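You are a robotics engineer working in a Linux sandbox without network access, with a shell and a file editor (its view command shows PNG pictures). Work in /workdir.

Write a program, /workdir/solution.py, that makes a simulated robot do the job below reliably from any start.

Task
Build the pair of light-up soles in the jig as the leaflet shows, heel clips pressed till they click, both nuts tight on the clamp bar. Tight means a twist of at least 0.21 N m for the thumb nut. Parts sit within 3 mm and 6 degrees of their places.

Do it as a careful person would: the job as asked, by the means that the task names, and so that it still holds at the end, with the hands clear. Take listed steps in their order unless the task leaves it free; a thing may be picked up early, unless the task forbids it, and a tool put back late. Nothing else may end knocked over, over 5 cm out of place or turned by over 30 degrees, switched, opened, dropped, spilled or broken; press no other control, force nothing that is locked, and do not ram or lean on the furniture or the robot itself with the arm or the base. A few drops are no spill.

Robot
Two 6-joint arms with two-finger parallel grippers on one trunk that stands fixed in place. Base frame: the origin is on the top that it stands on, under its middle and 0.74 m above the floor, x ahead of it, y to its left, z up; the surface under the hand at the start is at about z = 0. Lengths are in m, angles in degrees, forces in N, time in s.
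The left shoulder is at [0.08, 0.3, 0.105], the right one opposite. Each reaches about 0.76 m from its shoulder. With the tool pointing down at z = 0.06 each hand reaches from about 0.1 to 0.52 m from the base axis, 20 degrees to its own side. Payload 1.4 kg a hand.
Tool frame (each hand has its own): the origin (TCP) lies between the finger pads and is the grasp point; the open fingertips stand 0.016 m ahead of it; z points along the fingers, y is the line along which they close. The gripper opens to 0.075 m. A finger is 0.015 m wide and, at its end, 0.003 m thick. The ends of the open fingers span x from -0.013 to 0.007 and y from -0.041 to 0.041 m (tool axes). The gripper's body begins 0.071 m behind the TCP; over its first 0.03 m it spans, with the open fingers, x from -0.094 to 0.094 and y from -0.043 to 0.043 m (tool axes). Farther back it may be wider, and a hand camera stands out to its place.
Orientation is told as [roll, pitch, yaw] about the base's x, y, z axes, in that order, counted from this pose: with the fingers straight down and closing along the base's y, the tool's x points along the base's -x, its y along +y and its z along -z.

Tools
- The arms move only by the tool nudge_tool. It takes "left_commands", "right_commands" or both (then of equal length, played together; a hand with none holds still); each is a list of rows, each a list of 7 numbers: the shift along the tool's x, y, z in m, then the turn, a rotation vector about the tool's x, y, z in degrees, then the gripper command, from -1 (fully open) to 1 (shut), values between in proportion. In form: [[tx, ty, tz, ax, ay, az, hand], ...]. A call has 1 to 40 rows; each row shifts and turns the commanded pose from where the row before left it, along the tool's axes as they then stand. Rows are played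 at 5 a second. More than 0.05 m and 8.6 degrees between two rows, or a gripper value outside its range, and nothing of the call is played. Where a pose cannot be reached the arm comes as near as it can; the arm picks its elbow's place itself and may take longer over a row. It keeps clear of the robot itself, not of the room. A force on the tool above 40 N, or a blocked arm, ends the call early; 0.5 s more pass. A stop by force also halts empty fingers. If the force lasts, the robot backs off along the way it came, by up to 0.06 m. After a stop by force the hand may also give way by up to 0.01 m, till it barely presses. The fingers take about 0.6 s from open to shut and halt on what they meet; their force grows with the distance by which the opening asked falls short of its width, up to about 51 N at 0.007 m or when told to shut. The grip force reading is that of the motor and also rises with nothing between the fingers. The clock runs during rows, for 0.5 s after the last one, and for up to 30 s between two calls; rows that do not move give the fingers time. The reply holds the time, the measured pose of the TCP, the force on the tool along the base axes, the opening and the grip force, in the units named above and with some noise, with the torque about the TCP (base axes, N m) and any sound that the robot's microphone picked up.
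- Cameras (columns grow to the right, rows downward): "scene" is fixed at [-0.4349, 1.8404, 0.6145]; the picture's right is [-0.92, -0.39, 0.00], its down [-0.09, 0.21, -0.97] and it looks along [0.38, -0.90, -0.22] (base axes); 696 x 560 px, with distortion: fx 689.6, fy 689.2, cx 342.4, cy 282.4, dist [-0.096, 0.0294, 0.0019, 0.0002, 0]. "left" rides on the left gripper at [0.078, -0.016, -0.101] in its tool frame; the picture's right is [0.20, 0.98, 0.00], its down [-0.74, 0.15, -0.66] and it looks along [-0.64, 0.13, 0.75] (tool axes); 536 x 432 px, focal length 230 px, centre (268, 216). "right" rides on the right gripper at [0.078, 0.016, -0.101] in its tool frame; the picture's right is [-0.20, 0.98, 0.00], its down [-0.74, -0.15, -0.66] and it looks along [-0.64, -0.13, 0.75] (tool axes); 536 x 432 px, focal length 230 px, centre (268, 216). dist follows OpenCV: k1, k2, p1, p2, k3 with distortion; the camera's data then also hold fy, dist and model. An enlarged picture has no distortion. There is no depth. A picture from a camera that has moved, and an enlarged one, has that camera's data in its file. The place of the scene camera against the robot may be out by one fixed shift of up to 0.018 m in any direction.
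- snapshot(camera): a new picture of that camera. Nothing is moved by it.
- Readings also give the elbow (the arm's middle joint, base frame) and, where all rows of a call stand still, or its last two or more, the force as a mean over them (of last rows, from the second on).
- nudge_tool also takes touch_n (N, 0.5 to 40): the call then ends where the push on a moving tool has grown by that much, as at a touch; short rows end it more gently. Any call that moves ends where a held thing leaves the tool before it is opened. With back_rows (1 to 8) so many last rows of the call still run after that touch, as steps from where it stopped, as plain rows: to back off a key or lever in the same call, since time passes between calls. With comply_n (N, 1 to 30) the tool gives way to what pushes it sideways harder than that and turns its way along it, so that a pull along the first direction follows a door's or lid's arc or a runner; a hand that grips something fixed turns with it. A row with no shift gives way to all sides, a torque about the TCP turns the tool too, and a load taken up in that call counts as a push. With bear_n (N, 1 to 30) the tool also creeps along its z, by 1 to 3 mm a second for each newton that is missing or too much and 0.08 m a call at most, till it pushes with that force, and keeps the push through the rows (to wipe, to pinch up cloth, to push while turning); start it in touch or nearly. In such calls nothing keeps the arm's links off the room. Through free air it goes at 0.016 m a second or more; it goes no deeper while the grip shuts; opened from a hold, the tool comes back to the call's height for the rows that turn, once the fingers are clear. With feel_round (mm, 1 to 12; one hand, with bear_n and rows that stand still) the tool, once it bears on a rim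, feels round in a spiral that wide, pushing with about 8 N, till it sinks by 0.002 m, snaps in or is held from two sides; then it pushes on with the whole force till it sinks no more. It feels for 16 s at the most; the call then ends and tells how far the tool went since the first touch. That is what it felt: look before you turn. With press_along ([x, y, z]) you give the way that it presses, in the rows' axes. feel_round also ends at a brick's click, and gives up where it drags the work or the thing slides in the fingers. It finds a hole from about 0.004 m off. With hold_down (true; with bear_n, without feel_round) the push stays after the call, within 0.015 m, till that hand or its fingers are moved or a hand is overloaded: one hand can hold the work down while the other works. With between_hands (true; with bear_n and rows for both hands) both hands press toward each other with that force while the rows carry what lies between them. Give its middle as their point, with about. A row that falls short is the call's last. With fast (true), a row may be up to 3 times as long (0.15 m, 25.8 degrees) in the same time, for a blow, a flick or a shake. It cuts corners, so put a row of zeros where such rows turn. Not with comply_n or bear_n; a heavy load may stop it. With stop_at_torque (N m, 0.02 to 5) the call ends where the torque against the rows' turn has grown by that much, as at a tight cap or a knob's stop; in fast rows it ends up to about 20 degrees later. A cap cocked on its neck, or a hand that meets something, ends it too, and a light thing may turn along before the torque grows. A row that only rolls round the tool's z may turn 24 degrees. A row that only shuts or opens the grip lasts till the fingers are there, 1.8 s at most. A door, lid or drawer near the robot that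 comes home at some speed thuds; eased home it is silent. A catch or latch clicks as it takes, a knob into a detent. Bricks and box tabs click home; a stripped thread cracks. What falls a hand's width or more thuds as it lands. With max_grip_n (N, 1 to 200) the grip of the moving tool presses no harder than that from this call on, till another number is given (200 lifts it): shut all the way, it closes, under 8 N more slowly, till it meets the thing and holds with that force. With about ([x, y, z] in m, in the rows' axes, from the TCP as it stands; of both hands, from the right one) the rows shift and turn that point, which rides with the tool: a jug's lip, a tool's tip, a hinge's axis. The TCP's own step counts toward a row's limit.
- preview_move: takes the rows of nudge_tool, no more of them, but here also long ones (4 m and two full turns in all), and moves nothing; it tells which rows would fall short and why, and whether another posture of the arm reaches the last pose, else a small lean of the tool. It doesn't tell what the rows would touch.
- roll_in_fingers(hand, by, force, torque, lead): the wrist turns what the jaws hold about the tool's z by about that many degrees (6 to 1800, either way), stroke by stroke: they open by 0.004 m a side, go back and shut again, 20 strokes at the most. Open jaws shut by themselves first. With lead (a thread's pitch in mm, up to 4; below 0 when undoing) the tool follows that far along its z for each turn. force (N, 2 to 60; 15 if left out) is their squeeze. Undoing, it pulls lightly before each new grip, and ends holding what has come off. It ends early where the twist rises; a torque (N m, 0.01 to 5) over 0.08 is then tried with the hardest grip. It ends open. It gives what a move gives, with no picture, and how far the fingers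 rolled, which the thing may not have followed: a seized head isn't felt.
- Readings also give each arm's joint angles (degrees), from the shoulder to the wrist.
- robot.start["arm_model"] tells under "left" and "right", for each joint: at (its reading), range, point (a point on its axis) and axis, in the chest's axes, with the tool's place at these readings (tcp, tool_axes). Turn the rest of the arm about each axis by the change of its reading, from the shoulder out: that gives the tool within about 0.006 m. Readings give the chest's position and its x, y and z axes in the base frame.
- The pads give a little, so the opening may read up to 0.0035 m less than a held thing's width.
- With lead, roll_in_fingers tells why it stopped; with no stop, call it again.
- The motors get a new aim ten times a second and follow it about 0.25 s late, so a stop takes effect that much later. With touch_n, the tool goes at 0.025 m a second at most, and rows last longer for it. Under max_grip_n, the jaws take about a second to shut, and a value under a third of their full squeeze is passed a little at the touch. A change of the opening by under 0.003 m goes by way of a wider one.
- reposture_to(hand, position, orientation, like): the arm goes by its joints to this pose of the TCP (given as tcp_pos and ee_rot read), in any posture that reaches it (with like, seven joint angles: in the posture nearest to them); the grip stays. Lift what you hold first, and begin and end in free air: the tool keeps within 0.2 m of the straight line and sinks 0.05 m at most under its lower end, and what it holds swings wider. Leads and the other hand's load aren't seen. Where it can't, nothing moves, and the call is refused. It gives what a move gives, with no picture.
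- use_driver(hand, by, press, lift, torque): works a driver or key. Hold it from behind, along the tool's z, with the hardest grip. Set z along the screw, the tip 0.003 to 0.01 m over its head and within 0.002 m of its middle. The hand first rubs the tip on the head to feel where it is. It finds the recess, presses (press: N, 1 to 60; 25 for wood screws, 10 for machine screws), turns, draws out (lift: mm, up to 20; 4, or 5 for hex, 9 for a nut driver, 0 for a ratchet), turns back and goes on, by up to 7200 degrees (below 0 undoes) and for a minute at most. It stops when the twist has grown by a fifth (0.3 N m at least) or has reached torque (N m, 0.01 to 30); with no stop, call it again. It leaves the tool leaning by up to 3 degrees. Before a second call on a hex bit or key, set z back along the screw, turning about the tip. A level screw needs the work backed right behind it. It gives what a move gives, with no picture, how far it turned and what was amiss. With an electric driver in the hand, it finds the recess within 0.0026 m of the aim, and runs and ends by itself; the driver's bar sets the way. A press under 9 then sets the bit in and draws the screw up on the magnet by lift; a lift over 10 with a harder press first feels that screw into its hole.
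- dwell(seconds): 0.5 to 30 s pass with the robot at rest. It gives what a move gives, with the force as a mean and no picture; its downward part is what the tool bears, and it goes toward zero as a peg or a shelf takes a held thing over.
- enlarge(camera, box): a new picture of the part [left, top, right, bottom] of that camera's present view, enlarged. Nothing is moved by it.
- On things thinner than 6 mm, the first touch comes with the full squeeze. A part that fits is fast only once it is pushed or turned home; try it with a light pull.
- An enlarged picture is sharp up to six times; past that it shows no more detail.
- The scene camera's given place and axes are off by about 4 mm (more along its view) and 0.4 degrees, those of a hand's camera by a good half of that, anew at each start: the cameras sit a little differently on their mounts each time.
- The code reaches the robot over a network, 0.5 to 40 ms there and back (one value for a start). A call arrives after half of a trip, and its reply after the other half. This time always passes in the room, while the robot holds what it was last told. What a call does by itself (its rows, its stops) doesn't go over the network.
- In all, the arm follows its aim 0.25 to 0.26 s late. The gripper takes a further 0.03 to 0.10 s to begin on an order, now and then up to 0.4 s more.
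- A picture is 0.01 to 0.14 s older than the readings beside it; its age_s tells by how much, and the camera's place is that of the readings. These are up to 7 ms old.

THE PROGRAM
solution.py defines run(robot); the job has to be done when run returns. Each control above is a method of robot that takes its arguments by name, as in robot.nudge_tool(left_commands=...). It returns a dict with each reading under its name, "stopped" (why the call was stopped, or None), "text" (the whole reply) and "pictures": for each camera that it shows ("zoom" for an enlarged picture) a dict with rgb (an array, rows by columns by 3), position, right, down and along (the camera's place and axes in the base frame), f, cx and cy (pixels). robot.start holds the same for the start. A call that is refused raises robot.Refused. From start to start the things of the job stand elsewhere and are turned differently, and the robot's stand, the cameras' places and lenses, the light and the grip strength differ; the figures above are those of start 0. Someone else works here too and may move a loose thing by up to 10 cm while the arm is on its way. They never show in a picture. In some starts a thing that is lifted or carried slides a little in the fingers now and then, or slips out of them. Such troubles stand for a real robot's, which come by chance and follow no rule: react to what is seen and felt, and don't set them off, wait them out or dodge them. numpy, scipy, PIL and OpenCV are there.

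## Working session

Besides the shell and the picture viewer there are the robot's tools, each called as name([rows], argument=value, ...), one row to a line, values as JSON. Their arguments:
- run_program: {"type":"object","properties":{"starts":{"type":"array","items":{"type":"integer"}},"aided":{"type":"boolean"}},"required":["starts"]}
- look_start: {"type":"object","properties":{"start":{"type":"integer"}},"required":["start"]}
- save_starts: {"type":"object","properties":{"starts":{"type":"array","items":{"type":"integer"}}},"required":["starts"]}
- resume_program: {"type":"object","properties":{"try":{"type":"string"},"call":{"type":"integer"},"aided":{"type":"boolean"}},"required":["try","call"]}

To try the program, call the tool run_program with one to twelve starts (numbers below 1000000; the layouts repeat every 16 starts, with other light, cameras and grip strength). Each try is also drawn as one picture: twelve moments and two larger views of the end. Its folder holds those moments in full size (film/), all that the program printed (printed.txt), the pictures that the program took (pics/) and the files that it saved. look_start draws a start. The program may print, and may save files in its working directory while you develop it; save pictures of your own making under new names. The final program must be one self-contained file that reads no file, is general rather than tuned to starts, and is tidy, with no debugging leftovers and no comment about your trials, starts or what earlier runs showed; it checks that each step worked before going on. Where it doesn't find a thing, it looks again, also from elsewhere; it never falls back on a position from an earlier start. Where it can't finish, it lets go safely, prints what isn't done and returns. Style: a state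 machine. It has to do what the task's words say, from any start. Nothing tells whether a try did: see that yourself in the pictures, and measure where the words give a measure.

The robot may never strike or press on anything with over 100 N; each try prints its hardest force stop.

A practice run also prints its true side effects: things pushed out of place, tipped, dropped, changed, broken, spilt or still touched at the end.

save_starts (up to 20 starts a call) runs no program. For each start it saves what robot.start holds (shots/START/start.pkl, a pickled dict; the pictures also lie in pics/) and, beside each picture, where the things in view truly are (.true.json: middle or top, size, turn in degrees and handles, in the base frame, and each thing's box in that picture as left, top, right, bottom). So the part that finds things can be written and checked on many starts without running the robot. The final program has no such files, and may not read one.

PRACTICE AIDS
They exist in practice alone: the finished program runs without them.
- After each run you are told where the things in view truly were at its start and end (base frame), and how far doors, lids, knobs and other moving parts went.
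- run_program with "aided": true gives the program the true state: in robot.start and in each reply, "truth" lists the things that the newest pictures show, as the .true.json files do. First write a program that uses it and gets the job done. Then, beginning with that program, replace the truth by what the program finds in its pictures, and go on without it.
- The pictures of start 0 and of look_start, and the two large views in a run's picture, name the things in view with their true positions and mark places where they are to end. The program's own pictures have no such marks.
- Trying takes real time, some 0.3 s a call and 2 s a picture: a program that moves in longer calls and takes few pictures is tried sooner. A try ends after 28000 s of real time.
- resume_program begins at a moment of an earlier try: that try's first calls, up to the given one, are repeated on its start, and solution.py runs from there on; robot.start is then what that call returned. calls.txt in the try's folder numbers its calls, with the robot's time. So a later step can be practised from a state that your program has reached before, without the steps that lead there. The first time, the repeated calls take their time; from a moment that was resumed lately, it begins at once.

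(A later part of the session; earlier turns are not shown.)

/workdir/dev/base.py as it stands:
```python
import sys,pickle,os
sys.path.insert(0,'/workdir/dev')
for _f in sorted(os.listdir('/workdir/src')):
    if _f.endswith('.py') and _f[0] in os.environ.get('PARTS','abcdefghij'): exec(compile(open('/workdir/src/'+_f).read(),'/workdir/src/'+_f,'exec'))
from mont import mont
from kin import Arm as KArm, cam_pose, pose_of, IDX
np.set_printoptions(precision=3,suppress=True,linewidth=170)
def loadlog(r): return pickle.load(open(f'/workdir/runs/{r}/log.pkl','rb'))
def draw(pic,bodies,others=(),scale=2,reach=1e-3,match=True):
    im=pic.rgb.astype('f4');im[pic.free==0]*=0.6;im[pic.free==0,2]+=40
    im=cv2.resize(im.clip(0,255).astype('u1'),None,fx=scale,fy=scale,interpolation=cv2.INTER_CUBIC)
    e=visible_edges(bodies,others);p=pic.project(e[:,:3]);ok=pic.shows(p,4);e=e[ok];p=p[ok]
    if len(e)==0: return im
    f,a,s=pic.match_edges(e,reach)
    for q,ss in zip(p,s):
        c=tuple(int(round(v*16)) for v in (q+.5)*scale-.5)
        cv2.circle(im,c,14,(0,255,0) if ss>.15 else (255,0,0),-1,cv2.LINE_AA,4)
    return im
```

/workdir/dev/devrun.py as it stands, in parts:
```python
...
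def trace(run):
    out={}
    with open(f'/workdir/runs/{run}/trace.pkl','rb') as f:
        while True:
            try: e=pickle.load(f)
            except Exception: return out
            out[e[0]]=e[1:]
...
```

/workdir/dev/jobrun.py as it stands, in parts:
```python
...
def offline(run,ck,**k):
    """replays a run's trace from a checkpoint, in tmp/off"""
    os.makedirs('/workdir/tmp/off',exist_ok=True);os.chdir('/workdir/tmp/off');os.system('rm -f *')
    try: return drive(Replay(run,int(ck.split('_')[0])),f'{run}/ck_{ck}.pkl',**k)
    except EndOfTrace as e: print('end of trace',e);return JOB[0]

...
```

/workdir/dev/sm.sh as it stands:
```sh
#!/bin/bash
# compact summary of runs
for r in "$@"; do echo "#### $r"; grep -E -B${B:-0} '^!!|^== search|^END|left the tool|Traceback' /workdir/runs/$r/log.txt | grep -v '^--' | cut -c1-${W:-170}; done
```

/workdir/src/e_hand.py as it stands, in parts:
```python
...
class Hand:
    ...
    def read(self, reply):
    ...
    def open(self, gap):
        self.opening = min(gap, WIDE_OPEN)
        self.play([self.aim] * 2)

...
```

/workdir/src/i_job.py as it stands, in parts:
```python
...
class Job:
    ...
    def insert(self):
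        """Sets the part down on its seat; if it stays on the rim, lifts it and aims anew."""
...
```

run_program(starts=[88,89,90,91,92,93,94,95])

```text
start 88: the program ran to its end; ended at 1563 s after 996 calls; force stops 0; side effects: none; picture: runs/034_start88/film.png
truly, at the start (base frame, m): lilac outsole middle [0.243, -0.351, 0.006], turned 97.0 degrees; white midsole middle [0.203, 0.151, 0.012], turned -89.0 degrees; light module middle [0.478, 0.132, 0.006], turned 179.0 degrees; arch shank middle [0.404, 0.088, 0.006], turned -68.0 degrees; gel pad middle [0.447, -0.044, 0.006], turned -126.0 degrees; pink insole middle [0.299, 0.293, 0.02], turned -119.0 degrees; lilac outsole middle [0.246, 0.052, 0.006], turned -91.0 degrees; white midsole middle [0.232, -0.463, 0.012], turned -89.0 degrees; light module middle [0.506, -0.462, 0.006], turned 23.0 degrees; arch shank middle [0.389, -0.42, 0.006], turned -88.0 degrees; gel pad middle [0.374, -0.615, 0.006], turned 80.0 degrees; pink insole middle [0.169, -0.572, 0.02], turned -84.0 degrees; clamp bar middle [0.456, -0.228, 0.006], turned -95.0 degrees; heel clip middle [0.41, 0.173, 0.01], turned -105.0 degrees; thumb nut middle [0.558, 0.215, 0.008], turned 93.0 degrees; heel clip middle [0.382, -0.501, 0.01], turned -13.0 degrees
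truly, at the end (base frame, m): lilac outsole middle [0.28, -0.095, 0.018], turned -90.0 degrees; white midsole middle [0.279, -0.095, 0.027], turned -90.0 degrees; pink insole middle [0.279, -0.096, 0.038], turned -90.0 degrees; lilac outsole middle [0.281, -0.204, 0.018], turned -91.0 degrees; white midsole middle [0.281, -0.203, 0.027], turned -91.0 degrees; pink insole middle [0.282, -0.202, 0.038], turned -91.0 degrees; clamp bar middle [0.315, -0.15, 0.046], turned -90.0 degrees; heel clip middle [0.213, -0.096, 0.038], turned -92.0 degrees; thumb nut middle [0.315, -0.272, 0.06], turned 32.0 degrees; heel clip middle [0.215, -0.202, 0.038], turned -91.0 degrees; thumb nut middle [0.315, -0.028, 0.06], turned -117.0 degrees; insole rest middle [0.169, -0.572, 0.009], turned -84.0 degrees; insole rest middle [0.298, 0.292, 0.009], turned -119.0 degrees
ferry: the left arm was stopped: stopped in row 1 (left hand): the held thing left the tool; the commanded pose is now the measured one
Both soles are built and clamped.

start 89: the program ran to its end; ended at 1538 s after 1034 calls; force stops 0; side effects: none; picture: runs/034_start89/film.png
truly, at the start (base frame, m): lilac outsole middle [0.203, -0.335, 0.006], turned 89.0 degrees; white midsole middle [0.251, 0.162, 0.012], turned -89.0 degrees; light module middle [0.486, 0.112, 0.006], turned -129.0 degrees; arch shank middle [0.409, 0.114, 0.006], turned -72.0 degrees; pink insole middle [0.267, 0.256, 0.02], turned -91.0 degrees; lilac outsole middle [0.226, 0.059, 0.006], turned -89.0 degrees; white midsole middle [0.227, -0.467, 0.012], turned -96.0 degrees; light module middle [0.376, -0.358, 0.006], turned 0.0 degrees; arch shank middle [0.392, -0.437, 0.006], turned -76.0 degrees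; gel pad middle [0.319, -0.597, 0.006], turned -17.0 degrees; pink insole middle [0.184, -0.569, 0.02], turned -91.0 degrees; clamp bar middle [0.427, -0.16, 0.006], turned 87.0 degrees; heel clip middle [0.525, 0.192, 0.01], turned 77.0 degrees; thumb nut middle [0.617, 0.058, 0.008], turned -162.0 degrees; heel clip middle [0.491, -0.469, 0.01], turned 30.0 degrees; thumb nut middle [0.506, -0.551, 0.008], turned 140.0 degrees
truly, at the end (base frame, m): lilac outsole middle [0.279, -0.095, 0.018], turned -90.0 degrees; white midsole middle [0.278, -0.095, 0.027], turned -89.0 degrees; pink insole middle [0.278, -0.096, 0.038], turned -89.0 degrees; lilac outsole middle [0.28, -0.204, 0.018], turned -89.0 degrees; white midsole middle [0.279, -0.204, 0.027], turned -89.0 degrees; pink insole middle [0.279, -0.204, 0.038], turned -89.0 degrees; clamp bar middle [0.315, -0.15, 0.046], turned 90.0 degrees; heel clip middle [0.212, -0.096, 0.038], turned -91.0 degrees; thumb nut middle [0.315, -0.028, 0.06], turned -180.0 degrees; heel clip middle [0.212, -0.205, 0.038], turned -90.0 degrees; thumb nut middle [0.315, -0.272, 0.06], turned -85.0 degrees; insole rest middle [0.184, -0.568, 0.009], turned -91.0 degrees; insole rest middle [0.267, 0.255, 0.009], turned -91.0 degrees
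Both soles are built and clamped.

start 90: the program ran to its end; ended at 1507 s after 950 calls; force stops 0; side effects: none; picture: runs/034_start90/film.png
truly, at the start (base frame, m): lilac outsole middle [0.292, -0.352, 0.006], turned -90.0 degrees; white midsole middle [0.258, 0.166, 0.012], turned -94.0 degrees; light module middle [0.56, 0.125, 0.006], turned 136.0 degrees; arch shank middle [0.48, 0.091, 0.006], turned -128.0 degrees; gel pad middle [0.433, 0.345, 0.006], turned 105.0 degrees; pink insole middle [0.269, 0.302, 0.02], turned -126.0 degrees; lilac outsole middle [0.305, 0.054, 0.006], turned -93.0 degrees; white midsole middle [0.32, -0.465, 0.012], turned -90.0 degrees; light module middle [0.541, -0.555, 0.006], turned 51.0 degrees; arch shank middle [0.53, -0.406, 0.006], turned -104.0 degrees; gel pad middle [0.474, -0.575, 0.006], turned -32.0 degrees; pink insole middle [0.228, -0.593, 0.02], turned -58.0 degrees; clamp bar middle [0.49, -0.087, 0.006], turned 82.0 degrees; heel clip middle [0.419, 0.265, 0.01], turned -70.0 degrees; heel clip middle [0.399, -0.697, 0.01], turned -35.0 degrees; thumb nut middle [0.522, -0.457, 0.008], turned 63.0 degrees
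truly, at the end (base frame, m): lilac outsole middle [0.33, -0.095, 0.018], turned -90.0 degrees; white midsole middle [0.329, -0.095, 0.027], turned -90.0 degrees; pink insole middle [0.329, -0.094, 0.038], turned -90.0 degrees; lilac outsole middle [0.33, -0.204, 0.018], turned -90.0 degrees; white midsole middle [0.331, -0.203, 0.027], turned -91.0 degrees; pink insole middle [0.33, -0.204, 0.038], turned -91.0 degrees; clamp bar middle [0.364, -0.149, 0.046], turned 90.0 degrees; heel clip middle [0.263, -0.096, 0.038], turned -91.0 degrees; thumb nut middle [0.365, -0.028, 0.06], turned 155.0 degrees; heel clip middle [0.264, -0.202, 0.038], turned -91.0 degrees; thumb nut middle [0.365, -0.272, 0.06], turned -179.0 degrees; insole rest middle [0.228, -0.593, 0.009], turned -58.0 degrees; insole rest middle [0.269, 0.302, 0.009], turned -126.0 degrees
Both soles are built and clamped.

start 91: the program ran to its end; ended at 1301 s after 804 calls; force stops 0; side effects: none; picture: runs/034_start91/film.png
truly, at the start (base frame, m): lilac outsole middle [0.236, 0.099, 0.006], turned -93.0 degrees; white midsole middle [0.368, 0.628, 0.012], turned -93.0 degrees; light module middle [0.492, 0.783, 0.006], turned -66.0 degrees; arch shank middle [0.487, 0.434, 0.006], turned -112.0 degrees; gel pad middle [0.18, 0.666, 0.006], turned -110.0 degrees; pink insole middle [0.317, 0.72, 0.02], turned -90.0 degrees; lilac outsole middle [0.305, 0.504, 0.006], turned -93.0 degrees; white midsole middle [0.21, -0.029, 0.012], turned -92.0 degrees; light module middle [0.391, -0.038, 0.006], turned 151.0 degrees; arch shank middle [0.408, 0.028, 0.006], turned -69.0 degrees; gel pad middle [0.536, 0.026, 0.006], turned -103.0 degrees; pink insole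 middle [0.305, -0.154, 0.02], turned -109.0 degrees; clamp bar middle [0.48, 0.214, 0.006], turned -89.0 degrees; heel clip middle [0.549, 0.631, 0.01], turned -13.0 degrees; thumb nut middle [0.509, 0.497, 0.008], turned 93.0 degrees; heel clip middle [0.533, -0.22, 0.01], turned 63.0 degrees
truly, at the end (base frame, m): lilac outsole middle [0.328, 0.355, 0.018], turned -90.0 degrees; white midsole middle [0.328, 0.355, 0.027], turned -90.0 degrees; pink insole middle [0.327, 0.354, 0.038], turned -90.0 degrees; lilac outsole middle [0.329, 0.246, 0.018], turned -90.0 degrees; white midsole middle [0.328, 0.246, 0.027], turned -90.0 degrees; pink insole middle [0.327, 0.247, 0.038], turned -90.0 degrees; clamp bar middle [0.365, 0.301, 0.046], turned 90.0 degrees; heel clip middle [0.261, 0.354, 0.038], turned -89.0 degrees; thumb nut middle [0.365, 0.422, 0.06], turned -49.0 degrees; heel clip middle [0.261, 0.247, 0.038], turned -89.0 degrees; thumb nut middle [0.365, 0.178, 0.06], turned -134.0 degrees; insole rest middle [0.317, 0.719, 0.009], turned -90.0 degrees; insole rest middle [0.305, -0.153, 0.009], turned -109.0 degrees
Both soles are built and clamped.

start 92: the program ran to its end; ended at 1537 s after 934 calls; force stops 0; side effects: none; picture: runs/034_start92/film.png
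truly, at the start (base frame, m): lilac outsole middle [0.305, -0.354, 0.006], turned -86.0 degrees; white midsole middle [0.283, 0.16, 0.012], turned -84.0 degrees; light module middle [0.47, 0.041, 0.006], turned 6.0 degrees; arch shank middle [0.432, 0.095, 0.006], turned -73.0 degrees; gel pad middle [0.461, 0.162, 0.006], turned 5.0 degrees; pink insole middle [0.327, 0.284, 0.02], turned -108.0 degrees; lilac outsole middle [0.29, 0.057, 0.006], turned -92.0 degrees; white midsole middle [0.228, -0.454, 0.012], turned -86.0 degrees; light module middle [0.508, -0.615, 0.006], turned -50.0 degrees; arch shank middle [0.511, -0.344, 0.006], turned -57.0 degrees; gel pad middle [0.451, -0.497, 0.006], turned -129.0 degrees; pink insole middle [0.252, -0.594, 0.02], turned -102.0 degrees; clamp bar middle [0.492, -0.156, 0.006], turned -101.0 degrees; heel clip middle [0.556, 0.248, 0.01], turned 81.0 degrees; thumb nut middle [0.459, 0.325, 0.008], turned -175.0 degrees; heel clip middle [0.381, -0.617, 0.01], turned -89.0 degrees
truly, at the end (base frame, m): lilac outsole middle [0.33, -0.095, 0.018], turned -91.0 degrees; white midsole middle [0.331, -0.095, 0.027], turned -91.0 degrees; pink insole middle [0.331, -0.096, 0.038], turned -90.0 degrees; lilac outsole middle [0.331, -0.205, 0.018], turned -90.0 degrees; white midsole middle [0.331, -0.205, 0.027], turned -90.0 degrees; pink insole middle [0.331, -0.205, 0.038], turned -90.0 degrees; clamp bar middle [0.365, -0.151, 0.046], turned -90.0 degrees; heel clip middle [0.264, -0.095, 0.038], turned -93.0 degrees; thumb nut middle [0.365, -0.272, 0.06], turned 128.0 degrees; heel clip middle [0.264, -0.204, 0.038], turned -90.0 degrees; insole rest middle [0.252, -0.593, 0.009], turned -102.0 degrees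; insole rest middle [0.327, 0.283, 0.009], turned -108.0 degrees
check: the insole does not sit in its place
grip: the fingers missed the insole
Both soles are built and clamped.

start 93: the program ran to its end; ended at 1557 s after 1096 calls; force stops 0; side effects: none; picture: runs/034_start93/film.png
truly, at the start (base frame, m): lilac outsole middle [0.255, -0.354, 0.006], turned -86.0 degrees; white midsole middle [0.233, 0.161, 0.012], turned -89.0 degrees; light module middle [0.434, 0.042, 0.006], turned 67.0 degrees; gel pad middle [0.385, 0.178, 0.006], turned -58.0 degrees; pink insole middle [0.247, 0.288, 0.02], turned -87.0 degrees; lilac outsole middle [0.255, 0.054, 0.006], turned -93.0 degrees; white midsole middle [0.233, -0.452, 0.012], turned -90.0 degrees; light module middle [0.485, -0.432, 0.006], turned -54.0 degrees; arch shank middle [0.428, -0.386, 0.006], turned -82.0 degrees; gel pad middle [0.353, -0.609, 0.006], turned -77.0 degrees; pink insole middle [0.16, -0.559, 0.02], turned -87.0 degrees; clamp bar middle [0.421, -0.217, 0.006], turned -92.0 degrees; heel clip middle [0.396, 0.318, 0.01], turned -121.0 degrees; thumb nut middle [0.468, 0.128, 0.008], turned -142.0 degrees; heel clip middle [0.49, -0.594, 0.01], turned 44.0 degrees; thumb nut middle [0.417, -0.456, 0.008], turned -45.0 degrees
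truly, at the end (base frame, m): lilac outsole middle [0.279, -0.095, 0.018], turned -90.0 degrees; white midsole middle [0.279, -0.096, 0.027], turned -90.0 degrees; light module middle [0.224, -0.097, 0.029], turned -90.0 degrees; arch shank middle [0.266, -0.096, 0.029], turned 90.0 degrees; gel pad middle [0.319, -0.097, 0.029], turned -90.0 degrees; pink insole middle [0.247, 0.288, 0.02], turned -87.0 degrees; lilac outsole middle [0.279, -0.205, 0.018], turned -90.0 degrees; white midsole middle [0.278, -0.205, 0.027], turned -90.0 degrees; light module middle [0.223, -0.205, 0.029], turned -89.0 degrees; arch shank middle [0.265, -0.205, 0.029], turned -90.0 degrees; gel pad middle [0.318, -0.204, 0.029], turned 90.0 degrees; pink insole middle [0.16, -0.559, 0.02], turned -87.0 degrees; clamp bar middle [0.421, -0.217, 0.006], turned -92.0 degrees; heel clip middle [0.302, 0.08, 0.021], turned -29.0 degrees; thumb nut middle [0.468, 0.128, 0.008], turned -142.0 degrees; heel clip middle [0.49, -0.594, 0.01], turned 44.0 degrees
fit: the right arm was stopped: stopped in row 8 (right hand): the held thing left the tool; the commanded pose is now the measured one
fit: the right arm was stopped: stopped in row 8 (right hand): the held thing left the tool; the commanded pose is now the measured one
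ferry: the left arm was stopped: stopped in row 9 (left hand): the held thing left the tool; the commanded pose is now the measured one
search: the heel clip is nowhere to be seen
search: the heel clip is nowhere to be seen
Not done: left heel clip, right heel clip, left insole, right insole, clamp bar, left thumb nut, right thumb nut

start 94: the program ran to its end; ended at 1589 s after 1024 calls; force stops 0; side effects: none; picture: runs/034_start94/film.png
truly, at the start (base frame, m): lilac outsole middle [0.255, -0.354, 0.006], turned -86.0 degrees; white midsole middle [0.529, 0.162, 0.012], turned 0.0 degrees; light module middle [0.423, 0.155, 0.006], turned -120.0 degrees; arch shank middle [0.428, 0.102, 0.006], turned -108.0 degrees; gel pad middle [0.4, 0.228, 0.006], turned 22.0 degrees; pink insole middle [0.224, 0.268, 0.02], turned -66.0 degrees; lilac outsole middle [0.273, 0.105, 0.006], turned 132.0 degrees; white midsole middle [0.254, -0.459, 0.012], turned -95.0 degrees; light module middle [0.478, -0.421, 0.006], turned -57.0 degrees; arch shank middle [0.419, -0.43, 0.006], turned -79.0 degrees; gel pad middle [0.406, -0.347, 0.006], turned -6.0 degrees; pink insole middle [0.249, -0.575, 0.02], turned -108.0 degrees; clamp bar middle [0.428, -0.136, 0.006], turned -87.0 degrees; heel clip middle [0.441, 0.295, 0.01], turned 8.0 degrees; thumb nut middle [0.405, 0.045, 0.008], turned 158.0 degrees; heel clip middle [0.468, -0.561, 0.01], turned -103.0 degrees
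truly, at the end (base frame, m): lilac outsole middle [0.28, -0.096, 0.018], turned -89.0 degrees; white midsole middle [0.28, -0.095, 0.027], turned -89.0 degrees; pink insole middle [0.28, -0.095, 0.038], turned -89.0 degrees; lilac outsole middle [0.281, -0.206, 0.018], turned -89.0 degrees; white midsole middle [0.28, -0.206, 0.027], turned -89.0 degrees; pink insole middle [0.279, -0.206, 0.038], turned -89.0 degrees; clamp bar middle [0.315, -0.151, 0.046], turned -90.0 degrees; heel clip middle [0.213, -0.097, 0.038], turned -91.0 degrees; thumb nut middle [0.315, -0.028, 0.06], turned 46.0 degrees; heel clip middle [0.214, -0.207, 0.038], turned -88.0 degrees; thumb nut middle [0.315, -0.272, 0.06], turned 108.0 degrees; insole rest middle [0.25, -0.575, 0.009], turned -108.0 degrees; insole rest middle [0.224, 0.267, 0.009], turned -66.0 degrees
check: the clamp bar does not sit in its place
Both soles are built and clamped.

start 95: the program ran to its end; ended at 1490 s after 1029 calls; force stops 0; side effects: none; picture: runs/034_start95/film.png
truly, at the start (base frame, m): lilac outsole middle [0.255, -0.354, 0.006], turned -86.0 degrees; white midsole middle [0.194, 0.171, 0.012], turned -95.0 degrees; light module middle [0.332, 0.219, 0.006], turned -146.0 degrees; arch shank middle [0.38, 0.1, 0.006], turned -66.0 degrees; gel pad middle [0.421, 0.166, 0.006], turned -107.0 degrees; pink insole middle [0.199, 0.272, 0.02], turned -89.0 degrees; lilac outsole middle [0.255, 0.054, 0.006], turned -93.0 degrees; white midsole middle [0.25, -0.457, 0.012], turned -88.0 degrees; light module middle [0.383, -0.347, 0.006], turned -94.0 degrees; arch shank middle [0.405, -0.459, 0.006], turned -103.0 degrees; gel pad middle [0.402, -0.536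, 0.006], turned 152.0 degrees; pink insole middle [0.255, -0.556, 0.02], turned -90.0 degrees; clamp bar middle [0.449, -0.179, 0.006], turned -83.0 degrees; heel clip middle [0.389, 0.391, 0.01], turned 13.0 degrees; thumb nut middle [0.527, 0.3, 0.008], turned -91.0 degrees; heel clip middle [0.517, -0.476, 0.01], turned 89.0 degrees
truly, at the end (base frame, m): lilac outsole middle [0.279, -0.096, 0.018], turned -90.0 degrees; white midsole middle [0.279, -0.096, 0.027], turned -90.0 degrees; pink insole middle [0.278, -0.097, 0.038], turned -90.0 degrees; lilac outsole middle [0.28, -0.205, 0.018], turned -90.0 degrees; white midsole middle [0.279, -0.204, 0.027], turned -90.0 degrees; pink insole middle [0.278, -0.205, 0.038], turned -90.0 degrees; clamp bar middle [0.314, -0.151, 0.046], turned -90.0 degrees; heel clip middle [0.213, -0.204, 0.038], turned -91.0 degrees; thumb nut middle [0.315, -0.028, 0.06], turned -110.0 degrees; heel clip middle [0.212, -0.097, 0.038], turned -90.0 degrees; thumb nut middle [0.315, -0.272, 0.06], turned -141.0 degrees; insole rest middle [0.255, -0.555, 0.009], turned -90.0 degrees; insole rest middle [0.199, 0.272, 0.009], turned -89.0 degrees
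grip: the fingers missed the midsole
Both soles are built and clamped.
```

```bash
cd /workdir; B=3 W=190 dev/sm.sh 034_start93; ls runs/034_start93/film runs/034_start93/*.png | tr '\n' ' '
```

```text
#### 034_start93
   [116] settled [-0.24  0.21  0.69  0.13  0.12  0.07]
   [117] r {'max_grip_n': 200} at [ 240.88 -352.7     3.52    0.03   -0.07    4.44] F [ 2.4 -0.7  0.5] T 0.01 gap 58.3 
== fit ('outsole', 1) [118] t=200 
   [119] r {} rel [   3.59 -206.26   75.71   -0.17    0.04    3.02] F [1.  0.  1.2] T 0.02 gap 0.2 stopped in row 8 (right hand): the held thing left the tool; the commanded pose is now the 
!! fit: the right arm was stopped: stopped in row 8 (right hand): the held thing left the tool; the commanded pose is now the measured one
== recover ('outsole', 1) [119] t=203 
== choose ('outsole', 1) [121] t=207 
== search ('outsole', 1) [121] t=207 
   [159] load n=1 sup 0.98 seen 537 step [ 0.86  0.08 -0.13 -0.29  0.14 -0.1 ] 
   [159] gauge jig z1.5 sup 0.98 seen 1459 step [ 0.57 -0.44 -0.07  0.14 -0.03 -0.22]
        -> rel [ 0.3   2.08 37.93 -0.38  0.05  0.13]
   [160] r {} rel [ 0.22  0.39 16.65 -0.37  0.14  0.03] F [ 0.2  0.2 -0.9] T -0.01 gap 0.0 stopped in row 8 (right hand): the held thing left the tool; the commanded pose is now the measured
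!! fit: the right arm was stopped: stopped in row 8 (right hand): the held thing left the tool; the commanded pose is now the measured one
== recover ('outsole', -1) [160] t=264 
== choose ('outsole', -1) [162] t=268 
== search ('outsole', -1) [162] t=268 
   [489] settled [ 0.54  0.48  0.75  0.05 -0.14  0.11]
   [490] l {'max_grip_n': 200} at [381.6  329.34  11.25   0.02  -0.01  58.99] F [ 0.  -0.3 -0.1] T -0.01 gap 2.4 
== ferry ('heel clip', 1) [491] t=732 
   [493] l {} at [ 288.99   33.36   33.16    0.12   -0.4  -164.7 ] F [-0.8  0.1  0.1] T -0.02 gap 0.0 stopped in row 9 (left hand): the held thing left the tool; the commanded pose is now th
!! ferry: the left arm was stopped: stopped in row 9 (left hand): the held thing left the tool; the commanded pose is now the measured one
== recover ('heel clip', 1) [493] t=742 
== choose ('heel clip', 1) [495] t=746 
== search ('heel clip', 1) [495] t=746 
== choose ('heel clip', 1) [622] t=913 
== approach ('heel clip', 1) [622] t=913 right [284.  68. -15.] thing [ 466.63 -574.15   25.03   15.19   -4.   -147.19] grasp [  6.55 -31.39  11.     0.     0.   173.73] gap 20.8
   [625] spot n=10 sup 0.36 seen 356 step [-3.98  1.01 -1.59  4.76 -8.22 -2.91] 
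== search ('heel clip', 1) [625] t=922 
== choose ('heel clip', 1) [693] t=1011 
== approach ('heel clip', 1) [693] t=1011 right [284.  52.  75.] thing [ 466.84 -573.83   25.2    15.21   -3.13 -146.95] grasp [12.  0.  7.  0.  0.  0.] gap 75.0
   [696] spot n=10 sup 0.04 seen 431 step [-1.36  0.1  -9.03 -1.96  0.9  -2.59] 
== search ('heel clip', 1) [696] t=1020 
!! search: the heel clip is nowhere to be seen
== recover ('heel clip', 1) [823] t=1188 
== choose ('heel clip', 1) [825] t=1194 
== search ('heel clip', 1) [825] t=1194 
== choose ('heel clip', 1) [894] t=1284 
== approach ('heel clip', 1) [894] t=1284 right [284.  68. -30.] thing [ 467.34 -574.18   25.64   14.94   -3.1  -146.54] grasp [-17.08 -14.6   11.     7.48  -5.52 107.02] gap 20.8
   [897] spot n=10 sup 0.11 seen 367 step [-3.17 -1.81 -4.79 -0.96  2.34 -0.58] 
== search ('heel clip', 1) [897] t=1292 
== choose ('heel clip', 1) [965] t=1378 
== approach ('heel clip', 1) [965] t=1378 right [284.  68. -15.] thing [ 467.04 -573.91   25.88   15.21   -3.1  -146.59] grasp [ -0.78 -29.83  11.     0.     0.   160.8 ] gap 20.8
   [968] spot n=10 sup 0.31 seen 377 step [ -7.03   5.14 -10.68  -3.58   9.93  -0.39] 
== search ('heel clip', 1) [968] t=1386 
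!! search: the heel clip is nowhere to be seen
== give_up ('heel clip', 1) [1095] t=1550 
!! Not done: left heel clip, right heel clip, left insole, right insole, clamp bar, left thumb nut, right thumb nut
== finish ('heel clip', 1) [1095] t=1550 
END None ('heel clip', 1) t=1557 cpu=238
runs/034_start93/film.png runs/034_start93/v0119_trouble.png runs/034_start93/v0160_trouble.png runs/034_start93/v0493_trouble.png runs/034_start93/v0625_spot.png runs/034_start93/v0696_spot.png runs/034_start93/v0823_trouble.png runs/034_start93/v0897_spot.png runs/034_start93/v0968_spot.png  runs/034_start93/film: 00_0s.png 01_41s.png 02_107s.png 03_154s.png 04_255s.png 05_358s.png 06_555s.png 07_770s.png 08_1003s.png 09_1177s.png 10_1386s.png 11_1557s.png 
```

View /workdir/runs/034_start93/film.png

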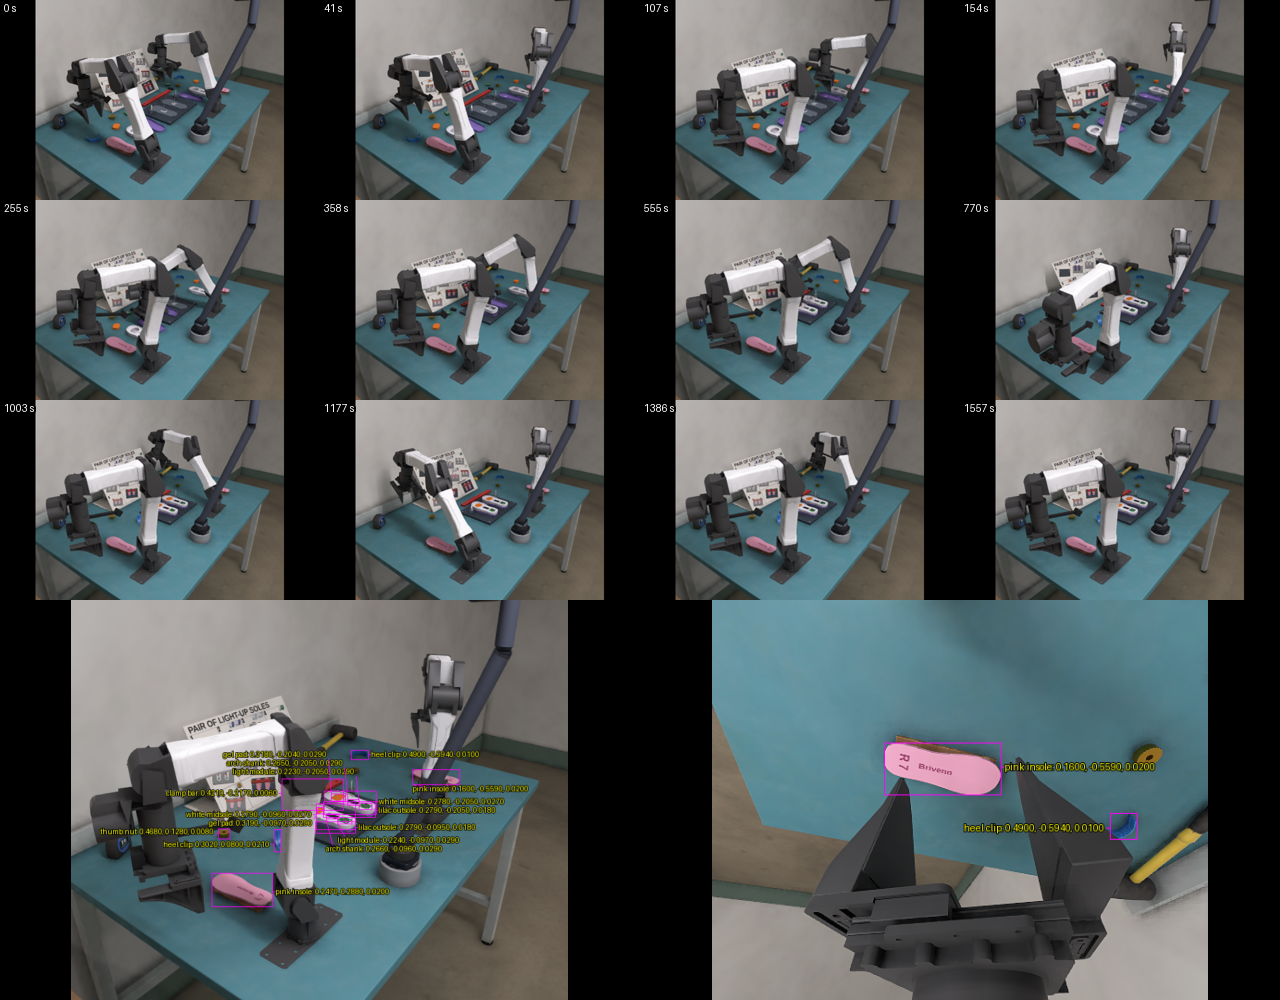

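```bash
cd /workdir; cat dev/v_tr.py; cd dev; python3 - <<'E'
from devrun import *
tr=trace('034_start93')
print([n for n in sorted(tr) if 485<n<530 and tr[n][0] in('snapshot','enlarge')])
E
python3 v_tr.py 034_start93 3 1 497 499 501 503 505 507
```

```text
"""v_tr.py RUN cols scale n n n: pictures of a run's trace"""
import sys;sys.path.insert(0,'/workdir/dev')
from devrun import *
from devrun import _unpack
tr=trace(sys.argv[1]);ims=[];labs=[]
for n in map(int,sys.argv[4:]):
    for k,p in _unpack(tr[n][2])['pictures'].items(): ims.append(p['rgb']);labs.append(f'{n} {k}')
mont(ims,'/workdir/tmp/a.png',int(sys.argv[2]),float(sys.argv[3]),labs)
[486, 487, 497, 499, 501, 503, 505, 507, 509, 511, 513, 515, 517, 519, 521, 523, 525, 527, 529]
```

View /workdir/tmp/a.png

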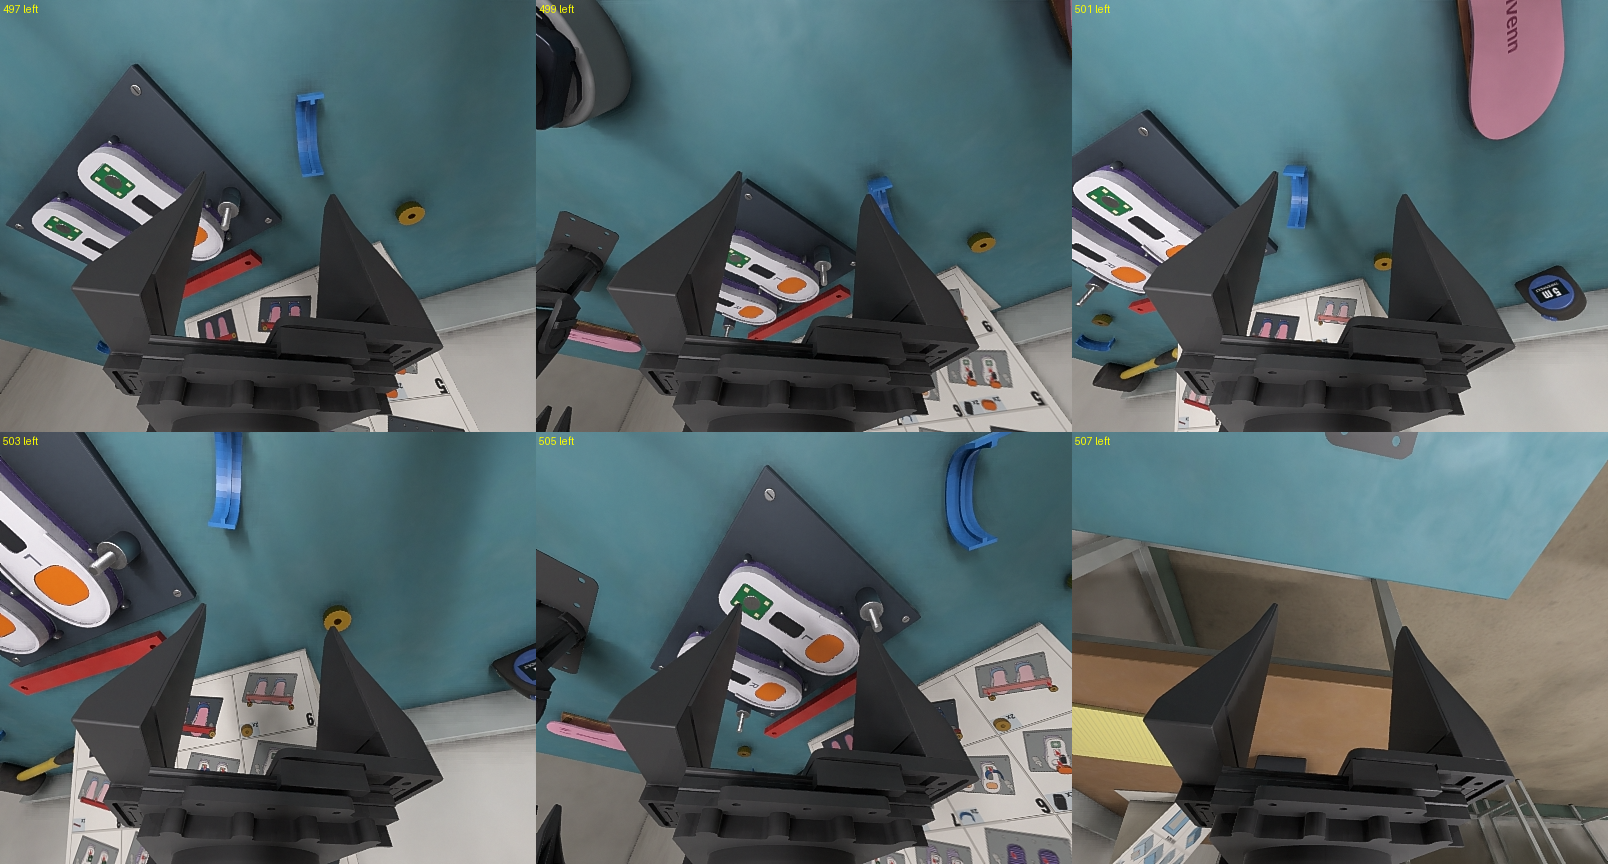

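```bash
cd /workdir; B=14 W=175 dev/sm.sh 034_start92 | head -60; ls runs/034_start92/*.png
```

```text
#### 034_start92
   [590] gauge jig z1.5 sup 0.81 seen 2149 step [-0.47  0.27  0.6  -0.03 -0.04  0.1 ]
   [590] gauge insole z4 sup 1.00 seen 456 step [ 1.   -2.52  0.03 -0.09 -0.39 -0.03]
   [590] gauge insole z0.4 sup 1.00 seen 458 step [ 0.94 -2.51  0.26 -0.01 -0.2  -0.04]
== tamp ('insole', 1) [590] t=939 
   [592] r {'heed': 0} at [323.15 -89.23  51.17  -0.13   0.25   0.81] F [0.2 0.5 0.6] T -0.01 gap 4.8 
   [593] r {'heed': 0} at [321.95 -88.75  52.56  -0.13   0.25   1.01] F [-2.4 -1.2 -1. ] T 0.03 gap 4.8 
   [593] settled [-1.5  -0.1  -1.3  -0.12  0.18  0.25]
   [594] r {'bear_n': 5} at [324.19 -88.    43.38   0.19  -0.11   0.83] F [-0.1 -0.4  0.6] T 0.02 gap 4.8 
   [595] r {'bear_n': 5} at [324.3  -88.06  39.86   0.2   -0.21   0.83] F [0.9 0.4 3.5] T 0.02 gap 4.8 
   [596] r {'bear_n': 5} at [324.14 -87.83  39.5    0.74  -0.55   0.95] F [-0.1  0.1  5.5] T 0.0 gap 4.8 
== check ('insole', 1) [597] t=953 
   [599] gauge jig z1.5 sup 0.85 seen 2057 step [-0.38  0.57 -0.09 -0.02  0.06  0.09]
   [599] gauge insole z4 sup 0.75 seen 468 step [-0.15 -2.11  4.25  0.03  2.22 -0.45]
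   [599] gauge insole z0.4 sup 0.78 seen 448 step [ 0.81 -3.01  0.45  0.03 -0.12 -0.2 ]
!! check: the insole does not sit in its place
== recover ('insole', 1) [599] t=953 
== choose ('insole', 1) [601] t=958 
== approach ('insole', 1) [601] t=958 right [316.  68.   0.] thing [313.06 -88.18  35.75  -0.12   0.07   0.79] grasp [5.   0.71 1.3  0.   0.   0.  ] gap 75.0
   [604] spot n=1 sup 1.00 seen 440 step [ 1.87 -4.27 -0.36  0.15 -0.55  0.08] 
== grip ('insole', 1) [604] t=961 
   [606] r {'heed': 0} at [319.94 -91.19  53.75   0.13  -0.53   0.74] F [ 0.2 -0.4  0.2] T 0.0 gap 74.8 
   [606] settled [ 0.03  0.45 -0.97  0.12 -0.37 -0.13]
   [607] settled [ 0.31  0.23  0.15 -0.08 -0.28  0.06]
   [608] r {'max_grip_n': 200} at [320.15 -91.15  36.4    0.12  -0.33   0.83] F [-1.2  0.2  1.1] T 0.01 gap 65.8 
!! grip: the fingers missed the insole
   [922] r {'max_grip_n': 200} at [ 349.86 -263.67   60.9    -0.09    0.3    68.54] F [ 0.8 -0.3 -0.4] T 0.22 gap 26.2 
   [923] r {'max_grip_n': 200} at [ 349.97 -263.61   61.12   -0.06    0.57   67.04] F [ 1.1 -1.2 -0.4] T 0.31 gap 26.2 
   [924] r {'max_grip_n': 200} at [ 350.04 -263.64   61.13   -0.11    0.46   66.14] F [ 0.3 -1.4 -0.2] T 0.35 gap 26.2 
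   [925] r {'max_grip_n': 200} at [ 350.11 -263.83   61.09   -0.1     0.43   64.74] F [ 0.4 -1.5  1.1] T 0.35 gap 26.2 
   [926] r {'max_grip_n': 200} at [ 350.29 -263.72   60.86   -0.11    0.41   63.04] F [ 0.5 -0.6  0. ] T 0.38 gap 26.2 
   [927] r {'max_grip_n': 200} at [ 350.54 -263.68   60.9    -0.15    0.45   62.04] F [ 1.1 -1.2  0.2] T 0.36 gap 26.2 
   [928] r {'max_grip_n': 200} at [ 350.58 -263.73   60.89   -0.19    0.65   60.64] F [ 0.3 -2.1 -0.5] T 0.41 gap 26.3 
   [929] r {'max_grip_n': 200} at [ 350.63 -263.84   60.78   -0.16    0.76   59.24] F [ 0.  -1.6  0. ] T 0.51 gap 26.3 
== check ('thumb nut', -1) [931] t=1531 
   [933] gauge jig z1.5 sup 0.95 seen 2669 step [-0.69 -0.33  0.73  0.45  0.19  0.2 ]
   [933] gauge thumb nut z4 sup 0.99 seen 171 step [-0.33 -0.68  0.92  0.39 -0.    0.14]
   [933] gauge thumb nut z0.4 sup 0.98 seen 171 step [-0.22 -0.39  0.08  0.01 -0.    0.05]
== choose None [933] t=1531 
== finish None [933] t=1531 
!! Both soles are built and clamped.
END None None t=1537 cpu=166
runs/034_start92/film.png
runs/034_start92/v0599_insole4.png
runs/034_start92/v0599_trouble.png
runs/034_start92/v0608_trouble.png
```

```bash
cd /workdir; B=10 W=175 dev/sm.sh 034_start94 034_start95 | grep -v settled | head -60; ls runs/034_start9[45]/*.png
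```

```text
#### 034_start94
   [762] r {'bear_n': 4} rel [ 2.48 -2.9  22.26 -0.51 -0.52  0.1 ] F [ 0.2 -0.3 -0.7] T -0.07 gap 27.8 
   [763] r {'bear_n': 4} rel [ 2.41 -2.43 11.1  -0.41 -0.42  0.01] F [ 1.   0.2 -3.8] T -0.06 gap 27.8 
   [764] r {'bear_n': 4} rel [ 2.86 -2.32 -0.05 -0.09 -0.04  0.04] F [-0.8 -0.3 -0.2] T 0.03 gap 27.8 
   [765] r {'bear_n': 4} rel [ 3.05 -2.35 -0.16 -0.19 -0.03  0.03] F [ 0.7 -0.3  1.4] T -0.02 gap 27.8 
== let_go ('clamp bar', 0) [765] t=1153 
   [766] r {'bear_n': 7} rel [ 3.05 -2.35 -0.26 -0.19 -0.03  0.03] F [ 0.3 -0.1  4.7] T 0.01 gap 27.8 
== check ('clamp bar', 0) [769] t=1159 
   [771] gauge jig z1.5 sup 0.76 seen 1515 step [-0.53 -0.84  0.26 -0.51 -0.06 -0.29]
   [771] gauge clamp bar z4 sup 0.99 seen 557 step [ 2.31 -0.44  0.1   0.2   0.63  0.04]
   [771] gauge clamp bar z0.4 sup 0.99 seen 552 step [ 2.41 -0.47  0.14 -0.01  0.21  0.09]
!! check: the clamp bar does not sit in its place
   [1016] r {'max_grip_n': 200} at [ 308.69 -279.34   59.13   -0.9     0.13   78.49] F [-0.7 -1.1  0.3] T 0.36 gap 27.7 
   [1017] r {'max_grip_n': 200} at [ 308.64 -279.45   59.15   -0.92    0.14   77.19] F [ 1.2 -0.3 -0.5] T 0.38 gap 27.7 
   [1018] r {'max_grip_n': 200} at [ 308.58 -279.43   59.16   -0.85    0.2    76.08] F [0.6 0.3 0.3] T 0.43 gap 27.7 
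   [1019] r {'max_grip_n': 200} at [ 308.41 -279.49   59.19   -0.93    0.3    74.59] F [ 0.4  0.1 -0.4] T 0.5 gap 27.8 
== check ('thumb nut', -1) [1021] t=1582 
   [1023] gauge jig z1.5 sup 0.77 seen 2295 step [ 0.8   1.35 -1.47 -0.76  0.29 -0.74]
   [1023] gauge thumb nut z4 sup 1.00 seen 161 step [-0.32 -0.77  2.26  0.1  -0.21  0.03]
   [1023] gauge thumb nut z0.4 sup 1.00 seen 161 step [-0.31  0.32  0.18  0.01 -0.   -0.  ]
== choose None [1023] t=1582 
== finish None [1023] t=1582 
!! Both soles are built and clamped.
END None None t=1589 cpu=171
#### 034_start95
   [241] r {'bear_n': 4} rel [-0.7  -0.13  0.22  0.09 -0.3  -0.09] F [ 0.6 -1.1  5. ] T -0.04 gap 59.6 
== let_go ('midsole', 1) [241] t=331 
   [242] r {'bear_n': 7} rel [-0.49 -0.24  0.12  0.09 -0.3  -0.09] F [0.8 0.  6.8] T -0.05 gap 59.6 
== check ('midsole', 1) [245] t=336 
   [247] gauge jig z1.5 sup 0.97 seen 1468 step [-0.28 -0.03  0.17  0.03  0.06 -0.05]
   [247] gauge midsole z4 sup 1.00 seen 992 step [-0.7  -0.47  0.37 -0.03  0.05 -0.02]
   [247] gauge midsole z0.4 sup 1.00 seen 992 step [-0.67 -0.47  0.32 -0.02  0.01 -0.02]
== choose ('midsole', -1) [247] t=336 
== approach ('midsole', -1) [247] t=336 right final thing [ 266.28 -460.49    0.      0.      0.      1.96] grasp [-18.    -1.06  10.     0.     0.     0.  ] gap 75.0
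   [250] spot n=10 sup 0.01 seen 1014 step [ 0.04  4.11 -0.01 -0.03 -0.   -0.58] 
== search ('midsole', -1) [250] t=342 
== choose ('midsole', -1) [256] t=352 
== approach ('midsole', -1) [296] t=352 right [268.  68. -15.] thing [ 230.11 -369.1     0.      0.      0.     -2.78] grasp [-18.    -1.06  10.     0.    10.     0.  ] gap 75
   [299] spot n=1 sup 1.00 seen 1014 step [-0.43 -0.66  0.74  0.06  0.22  0.04] 
== grip ('midsole', -1) [299] t=374 
   [301] r {'heed': 0} at [ 214.72 -369.6    27.7     0.31   10.     -2.46] F [ 0.1  1.  -0.9] T -0.01 gap 74.5 
   [303] r {'max_grip_n': 200} at [ 212.03 -370.26   10.73   -0.     10.08   -2.44] F [0.4 0.2 0.2] T 0.02 gap 62.2 
!! grip: the fingers missed the midsole
   [1021] r {'max_grip_n': 200} at [ 332.32 -276.98   59.65   -0.08    0.51   91.67] F [ 0.2 -1.4 -0.7] T 0.32 gap 28.0 
   [1022] r {'max_grip_n': 200} at [ 332.43 -277.37   59.57   -0.12    0.58   90.16] F [ 0.4 -1.8  0.6] T 0.37 gap 28.0 
   [1023] r {'max_grip_n': 200} at [ 332.43 -277.3    59.62   -0.13    0.62   89.35] F [ 0.8 -1.7  0.2] T 0.41 gap 28.0 
   [1024] r {'max_grip_n': 200} at [ 332.34 -277.38   59.62   -0.16    0.69   87.74] F [ 0.1 -1.2  0. ] T 0.41 gap 28.0 
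== check ('thumb nut', -1) [1026] t=1483 
   [1028] gauge jig z1.5 sup 0.85 seen 2038 step [-1.1   0.72 -0.21  0.27  0.37 -0.06]
   [1028] gauge thumb nut z4 sup 0.99 seen 170 step [-0.05 -0.68  1.91  0.05 -0.11  0.09]
   [1028] gauge thumb nut z0.4 sup 0.99 seen 170 step [-0.29  0.19  0.15  0.01  0.    0.03]
== choose None [1028] t=1483 
== finish None [1028] t=1483 
!! Both soles are built and clamped.
END None None t=1490 cpu=184
runs/034_start94/film.png
runs/034_start94/v0771_trouble.png
runs/034_start95/film.png
runs/034_start95/v0250_spot.png
runs/034_start95/v0303_trouble.png
```

```bash
cd /workdir; grep -E "gauge jig" runs/034_start94/log.txt | awk '{printf "%s%s ", $1, $6}'; echo; cd dev; cat > ../tmp/t9.py <<'E'
import sys;sys.path.insert(0,'/workdir/dev')
from jobrun import *
VERB[0]=2
run,ck,stop=sys.argv[1:4]
offline(run,ck,until=lambda j:j.robot.n>=int(stop))
print(open('log.txt').read()[:2500]);print(os.listdir('.'))
E
python3 ../tmp/t9.py 034_start94 769_check 771 | cut -c1-160
```

```text
[122]0.99 [125]0.99 [136]0.99 [166]0.99 [169]0.99 [180]0.99 [206]0.99 [209]0.97 [220]0.98 [232]0.98 [242]0.98 [253]0.96 [264]0.99 [267]0.98 [278]0.96 [309]0.98 [312]0.99 [324]0.98 [353]0.97 [356]0.98 [371]0.97 [381]0.96 [384]0.97 [397]0.97 [430]0.94 [433]0.93 [442]0.95 [467]0.98 [470]0.98 [479]0.98 [491]0.98 [494]0.99 [503]0.95 [531]0.95 [534]0.94 [545]0.78 [572]0.97 [575]0.96 [587]0.93 [650]0.94 [653]0.94 [662]0.93 [674]0.90 [677]0.89 [688]0.82 [700]0.76 [703]0.85 [714]0.84 [726]0.82 [737]0.85 [746]0.83 [758]0.85 [771]0.76 [785]0.79 [788]0.84 [801]0.78 [816]0.95 [819]0.95 [832]0.94 [921]0.86 [935]0.87 [938]0.89 [1023]0.77 
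check: the clamp bar does not sit in its place
== check ('clamp bar', 0) [769] t=0 
   [771] gauge jig z1.5 sup 0.76 seen 1515 step [-0.53 -0.84  0.26 -0.51 -0.06 -0.29]
   [771] gauge clamp bar z4 sup 0.99 seen 557 step [ 2.31 -0.44  0.1   0.2   0.63  0.04]
   [771] gauge clamp bar z0.4 sup 0.99 seen 552 step [ 2.41 -0.47  0.14 -0.01  0.21  0.09]
!! check: the clamp bar does not sit in its place
END recover ('clamp bar', 0) t=0 cpu=6

['log.txt', 'v0771_jig1.5.png', 'v0771_trouble.png', 'v0771_bar0.4.png', 'v0771_bar4.png', 'ck_771_recover.pkl']
```

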